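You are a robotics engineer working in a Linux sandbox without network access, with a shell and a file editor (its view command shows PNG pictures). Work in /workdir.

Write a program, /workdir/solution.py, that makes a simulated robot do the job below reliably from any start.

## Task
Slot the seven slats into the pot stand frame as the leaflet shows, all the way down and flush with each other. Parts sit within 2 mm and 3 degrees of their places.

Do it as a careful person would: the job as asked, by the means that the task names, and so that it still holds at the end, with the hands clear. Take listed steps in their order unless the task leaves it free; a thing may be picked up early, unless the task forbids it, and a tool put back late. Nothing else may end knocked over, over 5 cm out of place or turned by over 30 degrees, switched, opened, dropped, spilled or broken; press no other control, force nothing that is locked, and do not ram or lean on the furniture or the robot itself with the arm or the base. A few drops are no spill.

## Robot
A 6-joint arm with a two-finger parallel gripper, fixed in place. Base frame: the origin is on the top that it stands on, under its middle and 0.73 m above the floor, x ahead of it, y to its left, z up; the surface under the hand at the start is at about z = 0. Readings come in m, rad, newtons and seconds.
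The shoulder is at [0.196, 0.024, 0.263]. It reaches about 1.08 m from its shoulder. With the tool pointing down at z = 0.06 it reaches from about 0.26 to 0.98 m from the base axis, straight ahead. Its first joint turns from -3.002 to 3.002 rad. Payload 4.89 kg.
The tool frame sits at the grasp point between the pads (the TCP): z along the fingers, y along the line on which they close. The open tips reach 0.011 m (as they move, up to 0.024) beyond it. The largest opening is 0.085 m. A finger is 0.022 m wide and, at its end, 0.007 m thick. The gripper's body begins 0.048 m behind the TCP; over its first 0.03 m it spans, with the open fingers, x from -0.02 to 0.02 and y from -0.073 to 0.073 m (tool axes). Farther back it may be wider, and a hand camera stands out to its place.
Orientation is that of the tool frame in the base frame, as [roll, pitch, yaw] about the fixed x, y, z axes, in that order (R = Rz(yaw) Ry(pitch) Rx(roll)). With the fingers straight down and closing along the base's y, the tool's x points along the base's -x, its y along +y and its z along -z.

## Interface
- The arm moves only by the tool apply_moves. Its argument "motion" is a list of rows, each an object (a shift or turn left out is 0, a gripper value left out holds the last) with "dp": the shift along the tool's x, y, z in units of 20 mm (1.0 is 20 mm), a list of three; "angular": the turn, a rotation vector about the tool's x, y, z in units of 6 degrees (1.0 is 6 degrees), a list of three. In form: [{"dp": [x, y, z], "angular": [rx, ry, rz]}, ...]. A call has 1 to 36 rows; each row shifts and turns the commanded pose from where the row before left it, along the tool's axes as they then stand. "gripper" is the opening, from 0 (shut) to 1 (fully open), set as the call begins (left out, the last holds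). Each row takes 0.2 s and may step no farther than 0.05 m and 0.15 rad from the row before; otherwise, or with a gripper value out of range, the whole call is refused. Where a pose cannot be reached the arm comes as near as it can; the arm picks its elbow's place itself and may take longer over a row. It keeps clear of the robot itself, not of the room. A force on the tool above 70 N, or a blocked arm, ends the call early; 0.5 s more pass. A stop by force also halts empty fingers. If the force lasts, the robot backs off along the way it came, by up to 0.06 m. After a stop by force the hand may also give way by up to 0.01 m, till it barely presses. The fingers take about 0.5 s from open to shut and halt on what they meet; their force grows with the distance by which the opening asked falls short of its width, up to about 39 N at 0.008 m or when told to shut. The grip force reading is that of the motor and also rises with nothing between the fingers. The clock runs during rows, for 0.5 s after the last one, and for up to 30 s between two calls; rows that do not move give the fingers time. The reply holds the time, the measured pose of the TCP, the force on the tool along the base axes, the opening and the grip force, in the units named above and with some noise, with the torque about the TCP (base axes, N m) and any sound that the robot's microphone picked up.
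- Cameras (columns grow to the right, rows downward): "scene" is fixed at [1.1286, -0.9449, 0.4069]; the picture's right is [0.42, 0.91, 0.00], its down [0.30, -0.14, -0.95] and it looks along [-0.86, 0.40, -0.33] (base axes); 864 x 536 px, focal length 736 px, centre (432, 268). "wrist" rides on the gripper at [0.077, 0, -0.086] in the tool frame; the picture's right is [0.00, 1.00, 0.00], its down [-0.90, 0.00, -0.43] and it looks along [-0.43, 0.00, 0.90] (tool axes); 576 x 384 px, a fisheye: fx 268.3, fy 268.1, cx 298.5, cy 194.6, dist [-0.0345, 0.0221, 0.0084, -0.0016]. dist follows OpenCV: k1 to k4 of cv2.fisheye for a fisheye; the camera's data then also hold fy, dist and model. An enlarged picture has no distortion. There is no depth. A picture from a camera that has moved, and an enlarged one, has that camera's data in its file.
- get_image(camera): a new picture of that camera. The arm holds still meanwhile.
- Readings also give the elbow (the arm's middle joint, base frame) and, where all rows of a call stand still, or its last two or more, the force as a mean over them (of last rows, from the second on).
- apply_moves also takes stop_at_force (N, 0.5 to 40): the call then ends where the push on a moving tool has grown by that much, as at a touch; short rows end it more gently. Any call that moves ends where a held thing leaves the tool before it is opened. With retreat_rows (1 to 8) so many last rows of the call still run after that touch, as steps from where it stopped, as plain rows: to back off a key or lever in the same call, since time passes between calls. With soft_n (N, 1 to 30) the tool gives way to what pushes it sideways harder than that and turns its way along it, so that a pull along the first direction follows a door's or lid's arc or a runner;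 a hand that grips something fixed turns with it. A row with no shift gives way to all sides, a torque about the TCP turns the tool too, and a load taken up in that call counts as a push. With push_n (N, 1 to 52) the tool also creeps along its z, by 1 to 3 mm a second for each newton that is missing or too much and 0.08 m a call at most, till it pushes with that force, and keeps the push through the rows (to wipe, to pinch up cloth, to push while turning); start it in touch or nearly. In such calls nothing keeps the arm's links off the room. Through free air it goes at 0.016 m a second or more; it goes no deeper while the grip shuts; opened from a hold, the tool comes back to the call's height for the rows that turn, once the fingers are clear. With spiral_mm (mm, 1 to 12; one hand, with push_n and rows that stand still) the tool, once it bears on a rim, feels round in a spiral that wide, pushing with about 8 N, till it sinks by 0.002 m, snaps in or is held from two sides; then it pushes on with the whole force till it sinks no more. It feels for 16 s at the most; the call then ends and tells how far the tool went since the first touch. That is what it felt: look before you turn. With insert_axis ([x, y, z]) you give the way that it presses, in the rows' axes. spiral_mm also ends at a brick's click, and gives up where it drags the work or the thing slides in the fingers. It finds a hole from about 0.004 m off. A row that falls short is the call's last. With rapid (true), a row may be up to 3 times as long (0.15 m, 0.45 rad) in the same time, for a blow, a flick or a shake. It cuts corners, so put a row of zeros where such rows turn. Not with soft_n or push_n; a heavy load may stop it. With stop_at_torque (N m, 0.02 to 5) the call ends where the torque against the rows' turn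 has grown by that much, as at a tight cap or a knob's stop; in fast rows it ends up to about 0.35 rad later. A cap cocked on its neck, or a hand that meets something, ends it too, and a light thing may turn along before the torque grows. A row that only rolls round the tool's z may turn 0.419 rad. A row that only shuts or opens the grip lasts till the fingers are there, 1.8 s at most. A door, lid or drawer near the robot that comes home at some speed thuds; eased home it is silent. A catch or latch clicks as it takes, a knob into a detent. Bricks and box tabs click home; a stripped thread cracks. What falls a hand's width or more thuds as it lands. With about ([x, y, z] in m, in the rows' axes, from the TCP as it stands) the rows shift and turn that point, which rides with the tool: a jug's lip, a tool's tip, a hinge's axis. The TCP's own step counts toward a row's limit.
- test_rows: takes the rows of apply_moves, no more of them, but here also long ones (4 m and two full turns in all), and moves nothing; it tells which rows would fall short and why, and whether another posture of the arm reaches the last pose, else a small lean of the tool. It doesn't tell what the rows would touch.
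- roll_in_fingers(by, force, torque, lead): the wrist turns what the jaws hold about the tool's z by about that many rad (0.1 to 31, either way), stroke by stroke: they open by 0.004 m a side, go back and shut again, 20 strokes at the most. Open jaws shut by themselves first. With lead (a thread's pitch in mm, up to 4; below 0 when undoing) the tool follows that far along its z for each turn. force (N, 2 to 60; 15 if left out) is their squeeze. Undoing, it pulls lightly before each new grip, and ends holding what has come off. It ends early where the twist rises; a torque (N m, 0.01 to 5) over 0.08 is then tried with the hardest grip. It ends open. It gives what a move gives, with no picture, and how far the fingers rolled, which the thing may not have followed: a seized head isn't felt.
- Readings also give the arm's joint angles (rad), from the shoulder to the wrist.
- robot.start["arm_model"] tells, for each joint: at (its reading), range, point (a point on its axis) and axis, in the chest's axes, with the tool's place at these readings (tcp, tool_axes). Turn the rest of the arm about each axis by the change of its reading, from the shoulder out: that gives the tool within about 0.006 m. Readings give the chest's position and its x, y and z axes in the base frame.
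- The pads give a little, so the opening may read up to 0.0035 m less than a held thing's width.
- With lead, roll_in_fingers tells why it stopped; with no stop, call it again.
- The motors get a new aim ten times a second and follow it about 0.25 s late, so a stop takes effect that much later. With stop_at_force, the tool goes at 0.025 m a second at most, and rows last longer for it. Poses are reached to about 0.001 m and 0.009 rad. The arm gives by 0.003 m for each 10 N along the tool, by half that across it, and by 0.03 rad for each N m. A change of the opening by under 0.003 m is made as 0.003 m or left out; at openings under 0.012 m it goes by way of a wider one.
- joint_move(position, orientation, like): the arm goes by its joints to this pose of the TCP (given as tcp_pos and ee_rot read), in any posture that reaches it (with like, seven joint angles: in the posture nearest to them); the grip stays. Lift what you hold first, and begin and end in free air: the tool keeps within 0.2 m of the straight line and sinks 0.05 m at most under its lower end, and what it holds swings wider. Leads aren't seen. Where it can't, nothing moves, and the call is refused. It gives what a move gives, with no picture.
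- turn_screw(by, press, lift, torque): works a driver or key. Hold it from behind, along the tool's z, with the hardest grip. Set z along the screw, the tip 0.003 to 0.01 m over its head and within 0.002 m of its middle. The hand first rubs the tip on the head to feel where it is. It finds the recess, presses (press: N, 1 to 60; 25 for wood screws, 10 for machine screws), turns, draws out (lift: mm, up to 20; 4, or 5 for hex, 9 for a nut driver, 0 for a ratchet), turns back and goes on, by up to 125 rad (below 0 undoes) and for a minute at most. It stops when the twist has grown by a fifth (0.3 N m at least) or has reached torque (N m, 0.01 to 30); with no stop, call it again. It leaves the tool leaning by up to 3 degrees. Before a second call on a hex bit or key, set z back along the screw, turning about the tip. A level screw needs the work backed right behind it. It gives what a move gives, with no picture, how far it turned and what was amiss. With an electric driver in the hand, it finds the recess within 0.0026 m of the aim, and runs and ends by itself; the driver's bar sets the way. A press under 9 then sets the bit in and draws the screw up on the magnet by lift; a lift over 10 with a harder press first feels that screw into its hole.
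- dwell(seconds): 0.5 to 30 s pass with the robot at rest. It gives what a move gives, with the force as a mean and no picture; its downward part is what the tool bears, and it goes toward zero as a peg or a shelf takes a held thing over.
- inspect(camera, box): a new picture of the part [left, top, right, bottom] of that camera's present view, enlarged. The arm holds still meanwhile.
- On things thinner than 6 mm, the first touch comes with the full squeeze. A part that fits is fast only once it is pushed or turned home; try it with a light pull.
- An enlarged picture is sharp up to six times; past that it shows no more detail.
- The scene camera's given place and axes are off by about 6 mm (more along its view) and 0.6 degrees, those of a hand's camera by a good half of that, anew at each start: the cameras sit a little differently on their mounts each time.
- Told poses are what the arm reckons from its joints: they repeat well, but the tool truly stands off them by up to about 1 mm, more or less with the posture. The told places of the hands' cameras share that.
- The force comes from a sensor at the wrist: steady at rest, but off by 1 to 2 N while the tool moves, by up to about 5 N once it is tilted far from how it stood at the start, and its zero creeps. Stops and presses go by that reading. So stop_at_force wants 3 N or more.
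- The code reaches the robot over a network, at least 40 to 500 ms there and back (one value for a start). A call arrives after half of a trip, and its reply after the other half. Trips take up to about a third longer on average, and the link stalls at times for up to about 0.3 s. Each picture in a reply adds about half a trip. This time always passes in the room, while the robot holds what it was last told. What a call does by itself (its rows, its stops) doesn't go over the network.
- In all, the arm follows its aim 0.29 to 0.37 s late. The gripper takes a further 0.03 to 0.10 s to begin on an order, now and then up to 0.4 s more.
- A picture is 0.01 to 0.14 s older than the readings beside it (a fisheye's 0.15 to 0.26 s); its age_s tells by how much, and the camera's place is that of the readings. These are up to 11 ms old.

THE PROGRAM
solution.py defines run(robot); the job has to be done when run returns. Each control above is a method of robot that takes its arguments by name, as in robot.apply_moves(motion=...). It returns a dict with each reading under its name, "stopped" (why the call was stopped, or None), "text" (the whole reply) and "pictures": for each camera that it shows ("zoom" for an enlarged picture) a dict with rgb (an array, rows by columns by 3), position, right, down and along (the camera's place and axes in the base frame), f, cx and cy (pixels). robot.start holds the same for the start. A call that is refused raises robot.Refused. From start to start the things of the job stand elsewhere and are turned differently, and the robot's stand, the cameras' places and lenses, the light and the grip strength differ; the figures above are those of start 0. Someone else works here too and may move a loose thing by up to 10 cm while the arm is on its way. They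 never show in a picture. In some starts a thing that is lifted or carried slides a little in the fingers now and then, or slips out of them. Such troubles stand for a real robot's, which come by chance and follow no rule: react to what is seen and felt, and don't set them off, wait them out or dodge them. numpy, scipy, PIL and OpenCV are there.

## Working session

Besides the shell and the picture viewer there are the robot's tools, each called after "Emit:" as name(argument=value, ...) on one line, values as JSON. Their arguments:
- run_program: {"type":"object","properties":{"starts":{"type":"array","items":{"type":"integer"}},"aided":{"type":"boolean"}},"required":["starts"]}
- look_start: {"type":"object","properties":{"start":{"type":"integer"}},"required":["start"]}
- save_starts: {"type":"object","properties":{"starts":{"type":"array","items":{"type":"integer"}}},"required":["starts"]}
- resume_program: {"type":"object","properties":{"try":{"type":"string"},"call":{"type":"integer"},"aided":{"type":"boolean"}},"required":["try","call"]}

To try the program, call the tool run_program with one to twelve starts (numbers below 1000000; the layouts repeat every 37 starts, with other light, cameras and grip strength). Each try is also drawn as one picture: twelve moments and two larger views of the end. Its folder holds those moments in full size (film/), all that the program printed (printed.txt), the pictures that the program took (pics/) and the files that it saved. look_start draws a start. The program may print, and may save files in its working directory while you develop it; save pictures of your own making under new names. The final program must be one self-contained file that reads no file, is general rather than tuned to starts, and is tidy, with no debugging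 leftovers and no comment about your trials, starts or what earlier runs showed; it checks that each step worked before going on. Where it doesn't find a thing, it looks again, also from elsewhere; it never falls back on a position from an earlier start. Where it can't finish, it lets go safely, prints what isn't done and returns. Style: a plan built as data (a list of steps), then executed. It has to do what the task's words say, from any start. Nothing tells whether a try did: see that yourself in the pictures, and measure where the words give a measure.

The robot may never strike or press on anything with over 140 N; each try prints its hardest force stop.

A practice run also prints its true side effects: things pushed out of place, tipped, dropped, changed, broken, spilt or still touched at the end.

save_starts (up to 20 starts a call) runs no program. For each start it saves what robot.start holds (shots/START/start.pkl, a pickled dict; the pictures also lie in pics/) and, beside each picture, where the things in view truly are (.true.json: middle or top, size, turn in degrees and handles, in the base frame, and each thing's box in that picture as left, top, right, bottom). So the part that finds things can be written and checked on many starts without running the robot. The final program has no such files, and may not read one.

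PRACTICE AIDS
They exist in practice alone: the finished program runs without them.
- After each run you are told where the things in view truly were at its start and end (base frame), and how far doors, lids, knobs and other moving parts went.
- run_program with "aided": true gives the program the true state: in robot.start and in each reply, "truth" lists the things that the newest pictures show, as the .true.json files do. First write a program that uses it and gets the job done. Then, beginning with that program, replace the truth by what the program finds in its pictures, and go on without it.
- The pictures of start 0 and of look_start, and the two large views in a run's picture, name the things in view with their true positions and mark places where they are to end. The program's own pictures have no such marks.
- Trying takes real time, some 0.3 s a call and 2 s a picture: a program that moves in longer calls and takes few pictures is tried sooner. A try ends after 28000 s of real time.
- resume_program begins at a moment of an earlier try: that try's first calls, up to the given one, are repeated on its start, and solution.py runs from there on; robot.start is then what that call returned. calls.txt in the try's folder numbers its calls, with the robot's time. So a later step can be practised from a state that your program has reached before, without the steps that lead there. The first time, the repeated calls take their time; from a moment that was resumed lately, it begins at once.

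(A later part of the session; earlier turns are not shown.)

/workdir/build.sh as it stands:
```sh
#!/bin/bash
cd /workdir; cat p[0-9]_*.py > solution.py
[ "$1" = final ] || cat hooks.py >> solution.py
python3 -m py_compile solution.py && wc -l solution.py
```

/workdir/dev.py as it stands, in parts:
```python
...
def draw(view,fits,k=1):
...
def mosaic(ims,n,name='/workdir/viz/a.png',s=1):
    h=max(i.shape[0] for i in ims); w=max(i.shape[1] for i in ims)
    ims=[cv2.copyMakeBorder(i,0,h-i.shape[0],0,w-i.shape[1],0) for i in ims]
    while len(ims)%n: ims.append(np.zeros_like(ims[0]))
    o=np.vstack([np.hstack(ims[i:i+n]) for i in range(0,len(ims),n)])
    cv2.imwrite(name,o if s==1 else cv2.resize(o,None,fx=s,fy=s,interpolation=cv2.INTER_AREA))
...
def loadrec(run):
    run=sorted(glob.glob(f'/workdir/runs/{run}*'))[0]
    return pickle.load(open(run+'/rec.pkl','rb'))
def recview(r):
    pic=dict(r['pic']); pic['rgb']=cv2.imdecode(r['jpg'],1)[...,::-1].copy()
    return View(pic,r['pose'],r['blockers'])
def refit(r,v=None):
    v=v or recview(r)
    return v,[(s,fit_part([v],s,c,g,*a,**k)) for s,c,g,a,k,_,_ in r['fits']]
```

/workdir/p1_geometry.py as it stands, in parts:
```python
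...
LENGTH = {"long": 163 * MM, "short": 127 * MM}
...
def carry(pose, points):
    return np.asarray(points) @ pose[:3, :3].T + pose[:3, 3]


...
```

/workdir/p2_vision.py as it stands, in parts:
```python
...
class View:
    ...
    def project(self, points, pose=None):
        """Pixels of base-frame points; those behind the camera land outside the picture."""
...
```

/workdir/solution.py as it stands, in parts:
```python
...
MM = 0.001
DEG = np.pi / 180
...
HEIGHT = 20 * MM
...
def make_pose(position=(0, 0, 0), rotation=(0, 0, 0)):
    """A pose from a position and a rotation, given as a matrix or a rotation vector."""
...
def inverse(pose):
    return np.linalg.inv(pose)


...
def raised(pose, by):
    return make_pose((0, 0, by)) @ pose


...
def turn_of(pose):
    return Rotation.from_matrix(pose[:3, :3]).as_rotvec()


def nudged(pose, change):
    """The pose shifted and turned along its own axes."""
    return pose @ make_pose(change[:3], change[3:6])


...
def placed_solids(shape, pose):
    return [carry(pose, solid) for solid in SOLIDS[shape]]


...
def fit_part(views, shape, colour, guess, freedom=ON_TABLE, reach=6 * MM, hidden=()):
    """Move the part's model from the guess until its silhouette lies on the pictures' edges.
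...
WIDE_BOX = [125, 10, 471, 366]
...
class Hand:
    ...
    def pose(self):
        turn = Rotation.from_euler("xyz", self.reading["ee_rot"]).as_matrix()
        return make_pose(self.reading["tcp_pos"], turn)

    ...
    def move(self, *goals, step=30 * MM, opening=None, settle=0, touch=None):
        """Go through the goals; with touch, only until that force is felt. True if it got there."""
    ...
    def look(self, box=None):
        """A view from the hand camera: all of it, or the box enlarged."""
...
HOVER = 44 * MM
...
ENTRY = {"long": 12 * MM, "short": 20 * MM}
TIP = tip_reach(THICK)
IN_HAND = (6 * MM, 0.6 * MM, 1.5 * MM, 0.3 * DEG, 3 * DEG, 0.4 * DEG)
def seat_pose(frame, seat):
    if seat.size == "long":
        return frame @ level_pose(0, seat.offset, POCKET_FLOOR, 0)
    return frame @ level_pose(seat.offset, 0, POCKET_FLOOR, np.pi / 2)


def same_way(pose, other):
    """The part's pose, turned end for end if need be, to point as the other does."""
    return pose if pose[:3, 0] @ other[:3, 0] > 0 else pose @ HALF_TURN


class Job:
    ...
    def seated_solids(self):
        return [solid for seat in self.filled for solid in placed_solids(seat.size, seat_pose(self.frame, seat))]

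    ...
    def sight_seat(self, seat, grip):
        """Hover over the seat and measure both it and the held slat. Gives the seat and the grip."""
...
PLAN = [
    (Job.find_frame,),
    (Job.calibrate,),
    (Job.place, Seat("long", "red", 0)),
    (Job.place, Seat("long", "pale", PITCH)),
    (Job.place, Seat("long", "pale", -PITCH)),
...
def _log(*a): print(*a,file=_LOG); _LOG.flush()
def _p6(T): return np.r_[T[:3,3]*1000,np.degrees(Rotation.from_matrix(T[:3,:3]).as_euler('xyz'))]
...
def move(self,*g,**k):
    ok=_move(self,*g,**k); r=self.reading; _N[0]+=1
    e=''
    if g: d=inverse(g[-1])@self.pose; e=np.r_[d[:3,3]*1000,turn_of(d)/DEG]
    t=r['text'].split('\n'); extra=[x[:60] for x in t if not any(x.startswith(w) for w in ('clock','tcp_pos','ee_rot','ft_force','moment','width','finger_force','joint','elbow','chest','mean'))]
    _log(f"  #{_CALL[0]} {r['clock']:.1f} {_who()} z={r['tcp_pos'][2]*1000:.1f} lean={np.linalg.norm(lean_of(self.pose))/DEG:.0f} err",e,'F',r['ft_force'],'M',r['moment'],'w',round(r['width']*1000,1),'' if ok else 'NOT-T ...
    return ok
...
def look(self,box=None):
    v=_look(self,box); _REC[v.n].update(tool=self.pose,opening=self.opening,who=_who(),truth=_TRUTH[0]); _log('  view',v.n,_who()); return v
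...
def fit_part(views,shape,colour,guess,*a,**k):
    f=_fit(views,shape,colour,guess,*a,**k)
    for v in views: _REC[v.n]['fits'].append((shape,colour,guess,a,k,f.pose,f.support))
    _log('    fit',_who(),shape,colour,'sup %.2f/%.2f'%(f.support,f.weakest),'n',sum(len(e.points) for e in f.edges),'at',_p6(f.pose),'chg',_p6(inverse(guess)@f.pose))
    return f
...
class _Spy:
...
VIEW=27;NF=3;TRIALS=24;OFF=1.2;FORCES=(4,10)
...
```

Emit:
resume_program(try="runs/011_start0", call=116, aided=true)

```text
start 0: the program ran to its end; ended at 851 s after 187 calls; force stops 0; side effects: lattice short2 is still touched; picture: runs/013_start0/film.png
truly, at the start (base frame, m): pot stand frame middle [0.314, -0.728, 0.01], turned 131.0 degrees; long pale slat middle [0.449, -0.855, 0.01], turned -141.0 degrees; long red slat middle [0.463, -0.767, 0.01], turned -141.0 degrees; long pale slat middle [0.5, -0.878, 0.01], turned -136.0 degrees; short red slat middle [0.205, -0.599, 0.01], turned 34.0 degrees; short pale slat middle [0.172, -0.481, 0.01], turned 140.0 degrees; short pale slat middle [0.278, -0.401, 0.01], turned -51.0 degrees; short red slat middle [0.394, -0.578, 0.01], turned 87.0 degrees; yellow network plug middle [0.099, -0.458, 0.007], turned -135.0 degrees; blue network plug middle [0.181, -0.362, 0.007], turned -135.0 degrees; pot stand leaflet middle [0.115, -0.842, 0.133], turned 136.0 degrees; black round plug middle [0.075, -0.316, 0.007], turned -135.0 degrees
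truly, at the end (base frame, m): pot stand frame middle [0.311, -0.712, 0.01], turned 137.0 degrees; long pale slat middle [0.286, -0.738, 0.018], turned -43.0 degrees; long red slat middle [0.311, -0.712, 0.018], turned -43.0 degrees; long pale slat middle [0.335, -0.686, 0.018], turned -43.0 degrees; short red slat middle [0.205, -0.599, 0.01], turned 34.0 degrees; short pale slat middle [0.172, -0.481, 0.01], turned 140.0 degrees; short pale slat middle [0.297, -0.7, 0.043], turned -133.0 degrees; short red slat middle [0.394, -0.578, 0.01], turned 87.0 degrees; pot stand leaflet middle [0.115, -0.842, 0.133], turned 136.0 degrees; yellow network plug middle [0.099, -0.458, 0.007], turned -135.0 degrees; blue network plug middle [0.181, -0.362, 0.007], turned -135.0 degrees; black round plug middle [0.075, -0.316, 0.007], turned -135.0 degrees
```

```bash
cd /workdir && grep RES runs/013_start0/log.txt | cut -c1-330
```

```text
RES 0 miss along -0.19 across 1.22 0.71 [np.float64(18.9), np.float64(17.9), 'spiral', np.float64(8.4), ['the tool went since the first touch: [-0.0004, -0.0001, -0.0012]']] gripchg [ 0.04 -0.01 -0.44 -0.01 -0.1   0.02]
RES 1 miss along -0.96 across 1.14 1.19 [np.float64(13.6), np.float64(12.3), 'wiggle', np.float64(9.7), []] gripchg [ 0.18  0.04  1.07 -0.    1.76 -0.09]
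RES 2 miss along 0.10 across -0.16 -0.21 [np.float64(18.8), np.float64(12.3), 'spiral', np.float64(9.6), ['the tool went since the first touch: [-0.0004, 0.0003, -0.0027]']] gripchg [-0.14 -0.02 -0.04 -0.01  1.03  0.08]
RES 3 miss along 0.89 across -1.02 -0.42 [np.float64(11.6), np.float64(10.4)] gripchg [ 0.3   0.01 -0.46 -0.02  0.74  0.01]
RES 4 miss along -0.10 across -1.10 -0.61 [np.float64(13.4), np.float64(12.9), 'spiral', np.float64(9.8), ['the tool went since the first touch: [-0.0012, 0.0015, -0.0031]']] gripchg [-0.29 -0.    0.3  -0.01  1.04 -0.07]
RES 5 miss along 0.81 across -0.07 0.12 [np.float64(10.5), np.float64(10.5), 'wiggle', np.float64(10.5), []] gripchg [ 0.09 -0.02  0.68 -0.01  2.57  0.06]
RES 6 miss along -0.48 across 1.20 1.26 [np.float64(11.9), np.float64(10.9), 'spiral', np.float64(10.2), ['the tool went since the first touch: [-0.0005, -0.0001, -0.0007]']] gripchg [-0.1  -0.03 -0.44 -0.01 -0.31  0.02]
RES 7 miss along -0.96 across -0.04 -0.17 [np.float64(18.6), np.float64(18.2), 'wiggle', np.float64(10.2), []] gripchg [-0.11 -0.   -0.12 -0.01  2.16 -0.11]
RES 8 miss along -1.23 across -0.54 -0.31 [np.float64(18.4), np.float64(11.4), 'spiral', np.float64(10.1), ['the tool went since the first touch: [0.0014, 0.0025, -0.0011]']] gripchg [-0.03 -0.01  0.09 -0.02  0.35  0.1 ]
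RES 9 miss along -0.24 across -0.16 -0.46 [np.float64(18.3), np.float64(11.5), 'wiggle', np.float64(10.4), []] gripchg [-0.19  0.    0.08 -0.02  2.2  -0.1 ]
RES 10 miss along -0.01 across -0.65 -0.47 [np.float64(11.5), np.float64(11.4), 'spiral', np.float64(10.3), ['the tool went since the first touch: [0.0025, 0.0037, -0.0008]']] gripchg [-0.04 -0.03  0.06 -0.02  0.3   0.15]
RES 11 miss along -0.25 across 1.38 1.20 [np.float64(17.9), np.float64(10.6), 'wiggle', np.float64(10.6), []] gripchg [ 0.18 -0.01  0.02 -0.02  1.71 -0.1 ]
RES 12 miss along 1.22 across 0.42 0.20 [np.float64(10.9), np.float64(10.6), 'spiral', np.float64(10.4), ['the tool went since the first touch: [0.0007, -0.0005, -0.0002]']] gripchg [-0.06 -0.   -0.14 -0.02  0.12  0.08]
RES 13 miss along 0.03 across -0.50 -0.61 [np.float64(18.5), np.float64(11.1), 'wiggle', np.float64(10.5), []] gripchg [ 0.18  0.03 -0.1  -0.03 -0.82  0.01]
RES 14 miss along -1.54 across 0.56 0.79 [np.float64(16.9), np.float64(11.5), 'spiral', np.float64(10.2), ['the tool went since the first touch: [0.0016, -0.0008, -0.0012]']] gripchg [ 0.01  0.   -0.02 -0.03  0.05 -0.09]
RES 15 miss along -0.10 across -0.96 -0.72 [np.float64(11.7), np.float64(11.7), 'wiggle', np.float64(10.5), []] gripchg [ 0.29  0.04  0.24 -0.04  2.08 -0.28]
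RES 16 miss along 0.01 across 0.50 0.80 [np.float64(10.8), np.float64(10.7), 'spiral', np.float64(10.6), ['the tool went since the first touch: [0.0008, 0.0031, -0.0001]']] gripchg [ 0.04 -0.06 -0.3  -0.02  0.56  0.17]
RES 17 miss along 0.73 across 1.42 0.86 [np.float64(18.2), np.float64(11.2), 'wiggle', np.float64(10.6), []] gripchg [ 0.02 -0.05 -0.05 -0.02  0.01  0.58]
RES 18 miss along -1.00 across -0.83 -0.85 [np.float64(18.8), np.float64(18.3), 'spiral', np.float64(11.2), ['the tool went since the first touch: [0.0008, 0.0024, -0.0067]', 'stopped in row 3: it sank and bears again, or is held from two sides; the commanded pose is now the measured one']] gripchg [-0.01  0.01 -0.44 -0.03  1.03
RES 19 miss along -0.72 across -1.30 -1.21 [np.float64(18.2), np.float64(11.5), 'wiggle', np.float64(11.2), []] gripchg [ 0.01 -0.02  0.06 -0.03 -0.17 -0.03]
RES 20 miss along 0.48 across 0.78 0.43 [np.float64(12.0), np.float64(11.0), 'spiral', np.float64(10.2), ['the tool went since the first touch: [0.0033, 0.0022, -0.001]']] gripchg [ 0.05  0.03 -0.36 -0.03  0.66 -0.1 ]
RES 21 miss along 0.60 across -0.57 -0.12 [np.float64(18.2), np.float64(11.4), 'wiggle', np.float64(10.1), []] gripchg [-0.07 -0.01  0.33 -0.03  0.15 -0.09]
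RES 22 miss along 1.44 across 0.09 0.35 [np.float64(10.1)] gripchg [ 0.03 -0.01 -0.21 -0.04  1.14 -0.01]
RES 23 miss along 0.83 across 0.54 1.02 [np.float64(10.3)] gripchg [ 0.04 -0.01 -0.11 -0.04  0.04  0.05]
```

```bash
cd /workdir && cat > exp_play.py <<'EOF'

def run(robot):
    R=pickle.load(open(f'/workdir/runs/{RUN}/rec.pkl','rb')); r=R[VIEW]
    robot=_Spy(robot)
    st=pickle.load(open(f'/workdir/shots/{START}/start.pkl','rb'))
    robot.start={**st,**robot.start,'pictures':st['pictures']}
    job=Job(robot); hand=job.hand
    hand.mount=inverse(r['tool'])@r['pose']@make_pose((0,-0.25*MM,0.5*MM))
    job.frame=r['fits'][1][5]; grip=inverse(r['tool'])@r['fits'][0][5]
    seats=[p[1] for p in PLAN if len(p)>1]; job.filled=seats[:NF]; seat=seats[NF]
    for trial in range(6):
        home,grip=job.sight_seat(seat,grip)
        target=raised(home,ENTRY[seat.size]+3*MM)
        goal=target@make_pose((0.4*MM,0,0))@inverse(grip)
        hand.move(hand.aim@inverse(hand.pose)@goal,step=4*MM,settle=2)
        m=inverse(hand.pose)@goal
        aim=nudged(hand.aim,np.r_[m[:3,3],turn_of(m)]/2)
        hand.move(nudged(aim,[2*MM,2*MM,0,0,0,1.5*DEG]),aim,settle=2)
        ab=lambda: round(((hand.pose @ grip)[2, 3] - home[2, 3])/MM,1)
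        end=(home[2,3]+HEIGHT/2+TIP+0.7*MM) if seat.size=='short' else (raised(home,2*MM)@inverse(grip))[2,3]
        hand.move(raised(hand.aim,end-hand.pose[2,3]),step=MM,touch=8,settle=1)
        _log('RES',ab(),(hand.pose[2,3]-end)/MM)
        if hand.pose[2,3]-end<1*MM: break
        hand.move(raised(hand.aim,HOVER-home[2,3]-ab()*MM),step=3*MM)
    a0=hand.aim
    for d in [(0,0),(2,0),(-2,0),(2,0),(-2,0),(0,0),(0,2),(0,-2),(0,2),(0,-2)]:
        hand.move(nudged(a0,[d[0]*MM,d[1]*MM,0,0,0,0]),step=MM,settle=3)
        view=hand.look(WIDE_BOX)
        held=fit_part([view],seat.size,seat.colour,hand.pose@grip,IN_HAND,reach=2*MM)
        frame=fit_part([view],'frame','brown',job.frame,hidden=job.seated_solids()+placed_solids(seat.size,held.pose)); job.frame=frame.pose
        home=same_way(seat_pose(frame.pose,seat),held.pose)
        _log('RES',d,'rel',_p6(inverse(home)@held.pose),'F',hand.reading['ft_force'],'frame',_p6(frame.pose)[[0,1,2,5]],'grip',_p6(inverse(grip)@inverse(hand.pose)@held.pose))
        hand.look([250,20,350,120])
    pickle.dump(_REC,open('rec.pkl','wb'))
EOF
./build.sh; (echo "RUN='011_start0';START=0;VIEW=25;NF=3"; cat exp_play.py) >> solution.py
```

```text
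982 solution.py
```

Emit:
resume_program(try="runs/011_start0", call=105, aided=true)

```text
start 0: the program ran to its end; ended at 324 s after 41 calls; force stops 0; side effects: lattice long1 is still touched; lattice short2 is still touched; picture: runs/014_start0/film.png
truly, at the start (base frame, m): pot stand frame middle [0.314, -0.728, 0.01], turned 131.0 degrees; long pale slat middle [0.449, -0.855, 0.01], turned -141.0 degrees; long red slat middle [0.463, -0.767, 0.01], turned -141.0 degrees; long pale slat middle [0.5, -0.878, 0.01], turned -136.0 degrees; short red slat middle [0.205, -0.599, 0.01], turned 34.0 degrees; short pale slat middle [0.172, -0.481, 0.01], turned 140.0 degrees; short pale slat middle [0.278, -0.401, 0.01], turned -51.0 degrees; short red slat middle [0.394, -0.578, 0.01], turned 87.0 degrees; yellow network plug middle [0.099, -0.458, 0.007], turned -135.0 degrees; blue network plug middle [0.181, -0.362, 0.007], turned -135.0 degrees; pot stand leaflet middle [0.115, -0.842, 0.133], turned 136.0 degrees; black round plug middle [0.075, -0.316, 0.007], turned -135.0 degrees
truly, at the end (base frame, m): pot stand frame middle [0.313, -0.728, 0.01], turned 131.0 degrees; long pale slat middle [0.286, -0.751, 0.018], turned -49.0 degrees; long red slat middle [0.313, -0.728, 0.018], turned -49.0 degrees; long pale slat middle [0.34, -0.704, 0.018], turned -49.0 degrees; short red slat middle [0.205, -0.599, 0.01], turned 34.0 degrees; short pale slat middle [0.172, -0.481, 0.01], turned 140.0 degrees; short pale slat middle [0.301, -0.714, 0.026], turned -139.0 degrees; short red slat middle [0.394, -0.578, 0.01], turned 87.0 degrees; pot stand leaflet middle [0.115, -0.842, 0.133], turned 136.0 degrees; yellow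 network plug middle [0.099, -0.458, 0.007], turned -135.0 degrees; blue network plug middle [0.181, -0.362, 0.007], turned -135.0 degrees
```

```bash
cd /workdir && grep RES runs/014*/log.txt | cut -c1-330; ./build.sh; (echo "RUN='011_start0';START=0;VIEW=16;NF=1"; cat exp_play.py) >> solution.py
```

```text
RES 11.2 2.121378322590059
RES 8.0 -1.1167107383577914
RES (0, 0) rel [0.55 0.09 8.07 0.02 0.99 0.14] F [0.1, 0.3, -0.2] frame [ 314.19 -728.41   10.35  130.77] grip [ 0.05 -0.06  0.08 -0.02  1.04  0.03]
RES (2, 0) rel [0.63 0.36 7.82 0.02 0.86 0.13] F [-1.0, -1.0, 0.2] frame [ 314.31 -728.3    10.43  130.68] grip [-0.56 -0.06 -0.2  -0.02  0.86  0.04]
RES (-2, 0) rel [ 0.48 -0.1   8.22  0.02  1.01 -0.13] F [1.1, 0.8, 0.0] frame [ 312.63 -729.71   10.54  131.05] grip [ 0.11 -0.05  0.11 -0.02  1.06  0.04]
RES (2, 0) rel [0.61 0.02 7.81 0.03 0.88 0.15] F [-1.1, -0.9, 0.1] frame [ 313.79 -728.43   10.44  130.67] grip [-0.57 -0.05 -0.21 -0.01  0.87  0.05]
RES (-2, 0) rel [ 0.43 -0.13  8.24  0.03  0.99 -0.12] F [0.9, 1.0, 0.4] frame [ 312.62 -729.59   10.49  131.05] grip [ 0.07 -0.05  0.08 -0.02  1.04  0.04]
RES (0, 0) rel [ 0.63 -0.22  7.86  0.03  0.92 -0.03] F [-1.1, -1.2, 0.3] frame [ 312.85 -729.13   10.51  130.86] grip [-0.58 -0.06 -0.28 -0.01  0.92  0.06]
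RES (0, 2) rel [ 0.65 -0.3   8.08  0.15  1.   -0.03] F [-0.5, 0.8, -0.4] frame [ 314.   -730.15   10.34  130.98] grip [-0.05 -0.05 -0.03 -0.    1.05  0.06]
RES (0, -2) rel [ 0.7   0.53  8.05  0.02  0.93 -0.05] F [0.8, -0.4, -0.3] frame [ 312.53 -728.06   10.32  131.  ] grip [-0.22 -0.06 -0.07 -0.02  0.98  0.06]
RES (0, 2) rel [ 0.71 -0.29  8.33  0.15  0.8  -0.05] F [-1.1, 0.7, 0.5] frame [ 314.03 -729.88   10.41  130.88] grip [-0.45 -0.05 -0.11 -0.01  0.85  0.06]
RES (0, -2) rel [ 0.67  0.52  8.04  0.02  1.02 -0.03] F [0.6, -0.9, 0.0] frame [ 312.63 -728.17   10.44  130.97] grip [ 0.05 -0.06  0.03 -0.03  1.07  0.06]
982 solution.py
```

Emit:
resume_program(try="runs/011_start0", call=61, aided=true)

```text
start 0: the program ran to its end; ended at 196 s after 35 calls; force stops 0; side effects: lattice long0 is still touched; picture: runs/015_start0/film.png
truly, at the start (base frame, m): pot stand frame middle [0.314, -0.728, 0.01], turned 131.0 degrees; long pale slat middle [0.449, -0.855, 0.01], turned -141.0 degrees; long red slat middle [0.463, -0.767, 0.01], turned -141.0 degrees; long pale slat middle [0.5, -0.878, 0.01], turned -136.0 degrees; short red slat middle [0.205, -0.599, 0.01], turned 34.0 degrees; short pale slat middle [0.172, -0.481, 0.01], turned 140.0 degrees; short pale slat middle [0.278, -0.401, 0.01], turned -51.0 degrees; short red slat middle [0.394, -0.578, 0.01], turned 87.0 degrees; yellow network plug middle [0.099, -0.458, 0.007], turned -135.0 degrees; blue network plug middle [0.181, -0.362, 0.007], turned -135.0 degrees; pot stand leaflet middle [0.115, -0.842, 0.133], turned 136.0 degrees; black round plug middle [0.075, -0.316, 0.007], turned -135.0 degrees
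truly, at the end (base frame, m): pot stand frame middle [0.314, -0.729, 0.01], turned 130.0 degrees; long pale slat middle [0.287, -0.752, 0.02], turned -50.0 degrees; long red slat middle [0.315, -0.729, 0.018], turned -50.0 degrees; long pale slat middle [0.5, -0.878, 0.01], turned -136.0 degrees; short red slat middle [0.205, -0.599, 0.01], turned 34.0 degrees; short pale slat middle [0.172, -0.481, 0.01], turned 140.0 degrees; short pale slat middle [0.278, -0.401, 0.01], turned -51.0 degrees; short red slat middle [0.394, -0.578, 0.01], turned 87.0 degrees; pot stand leaflet middle [0.115, -0.842, 0.133], turned 136.0 degrees; yellow network plug middle [0.099, -0.458, 0.007], turned -135.0 degrees; blue network plug middle [0.181, -0.362, 0.007], turned -135.0 degrees
```

```bash
cd /workdir && grep RES runs/015*/log.txt | cut -c1-330
```

```text
RES 1.7 -0.3332771703936019
RES (0, 0) rel [-0.02  0.1   1.37 -0.05  0.4  -0.17] F [0.0, -0.4, 0.1] frame [ 313.94 -728.41   10.47  130.4 ] grip [ 0.03  0.1  -0.28  0.13  0.47  0.01]
RES (2, 0) rel [ 0.52  0.15  1.34 -0.    0.38 -0.01] F [0.9, -1.0, 0.4] frame [ 313.15 -727.65   10.55  130.24] grip [-0.06  0.11 -0.32  0.17  0.45 -0.  ]
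RES (-2, 0) rel [-0.18 -0.03  2.08  0.06  0.44 -0.12] F [-1.3, 0.3, 0.3] frame [ 314.89 -729.57   10.38  130.47] grip [ 0.03  0.09 -0.35  0.12  0.51  0.01]
RES (2, 0) rel [ 0.49  0.22  1.77 -0.07  0.53  0.12] F [0.2, -0.6, -0.2] frame [ 313.23 -727.65   10.51  130.13] grip [-0.08  0.11 -0.53  0.11  0.6  -0.03]
RES (-2, 0) rel [-0.16 -0.05  2.09  0.06  0.49 -0.05] F [-1.2, -0.5, 0.1] frame [ 315.02 -729.56   10.19  130.4 ] grip [ 0.03  0.11 -0.33  0.12  0.5  -0.  ]
RES (0, 0) rel [ 0.51  0.26  1.65 -0.07  0.52 -0.04] F [1.4, -0.9, 0.3] frame [ 314.7  -729.03   10.35  130.33] grip [-0.07  0.1  -0.51  0.11  0.59  0.  ]
RES (0, 2) rel [ 0.5  -0.    1.68 -0.07  0.32 -0.03] F [0.4, -0.3, -0.3] frame [ 316.21 -727.29   10.35  130.32] grip [-0.07  0.09 -0.38  0.1   0.39 -0.01]
RES (0, -2) rel [ 0.5   0.61  1.71 -0.1   0.41 -0.01] F [0.3, 0.0, -0.2] frame [ 313.49 -729.21   10.48  130.28] grip [-0.07  0.09 -0.53  0.08  0.48 -0.02]
RES (0, 2) rel [ 0.16 -0.18  1.85  0.07  0.32  0.  ] F [-0.6, -0.8, -0.1] frame [ 315.29 -727.88   10.33  130.27] grip [-0.03  0.12 -0.33  0.13  0.39 -0.02]
RES (0, -2) rel [ 0.3   0.63  1.41 -0.09  0.35 -0.  ] F [0.5, -0.2, 0.1] frame [ 313.56 -729.34   10.39  130.28] grip [-0.05  0.1  -0.41  0.08  0.42 -0.01]
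```

```bash
cd /workdir && python3 - <<'EOF'
from dev import *
ims=[]
for run in ('014','015'):
    R=loadrec(run); idx=[i for i,r in enumerate(R) if r['who']=='run' and r['fits']]
    for i in idx[1:3]:
        v,f=refit(R[i]); im=draw(v,f,4); c=int(v.project(carry(f[0][1].pose,[[LENGTH[f[0][0]]/2,0,10*MM]]))[0][1]*4)
        ims.append(im[c-250:c+230,900:1380])
        z=recview(R[i+1]); ims.append(cv2.resize(z.rgb[...,::-1].astype(np.uint8),(480,480)))
mosaic(ims,4)
EOF
```

```text
(no output)
```

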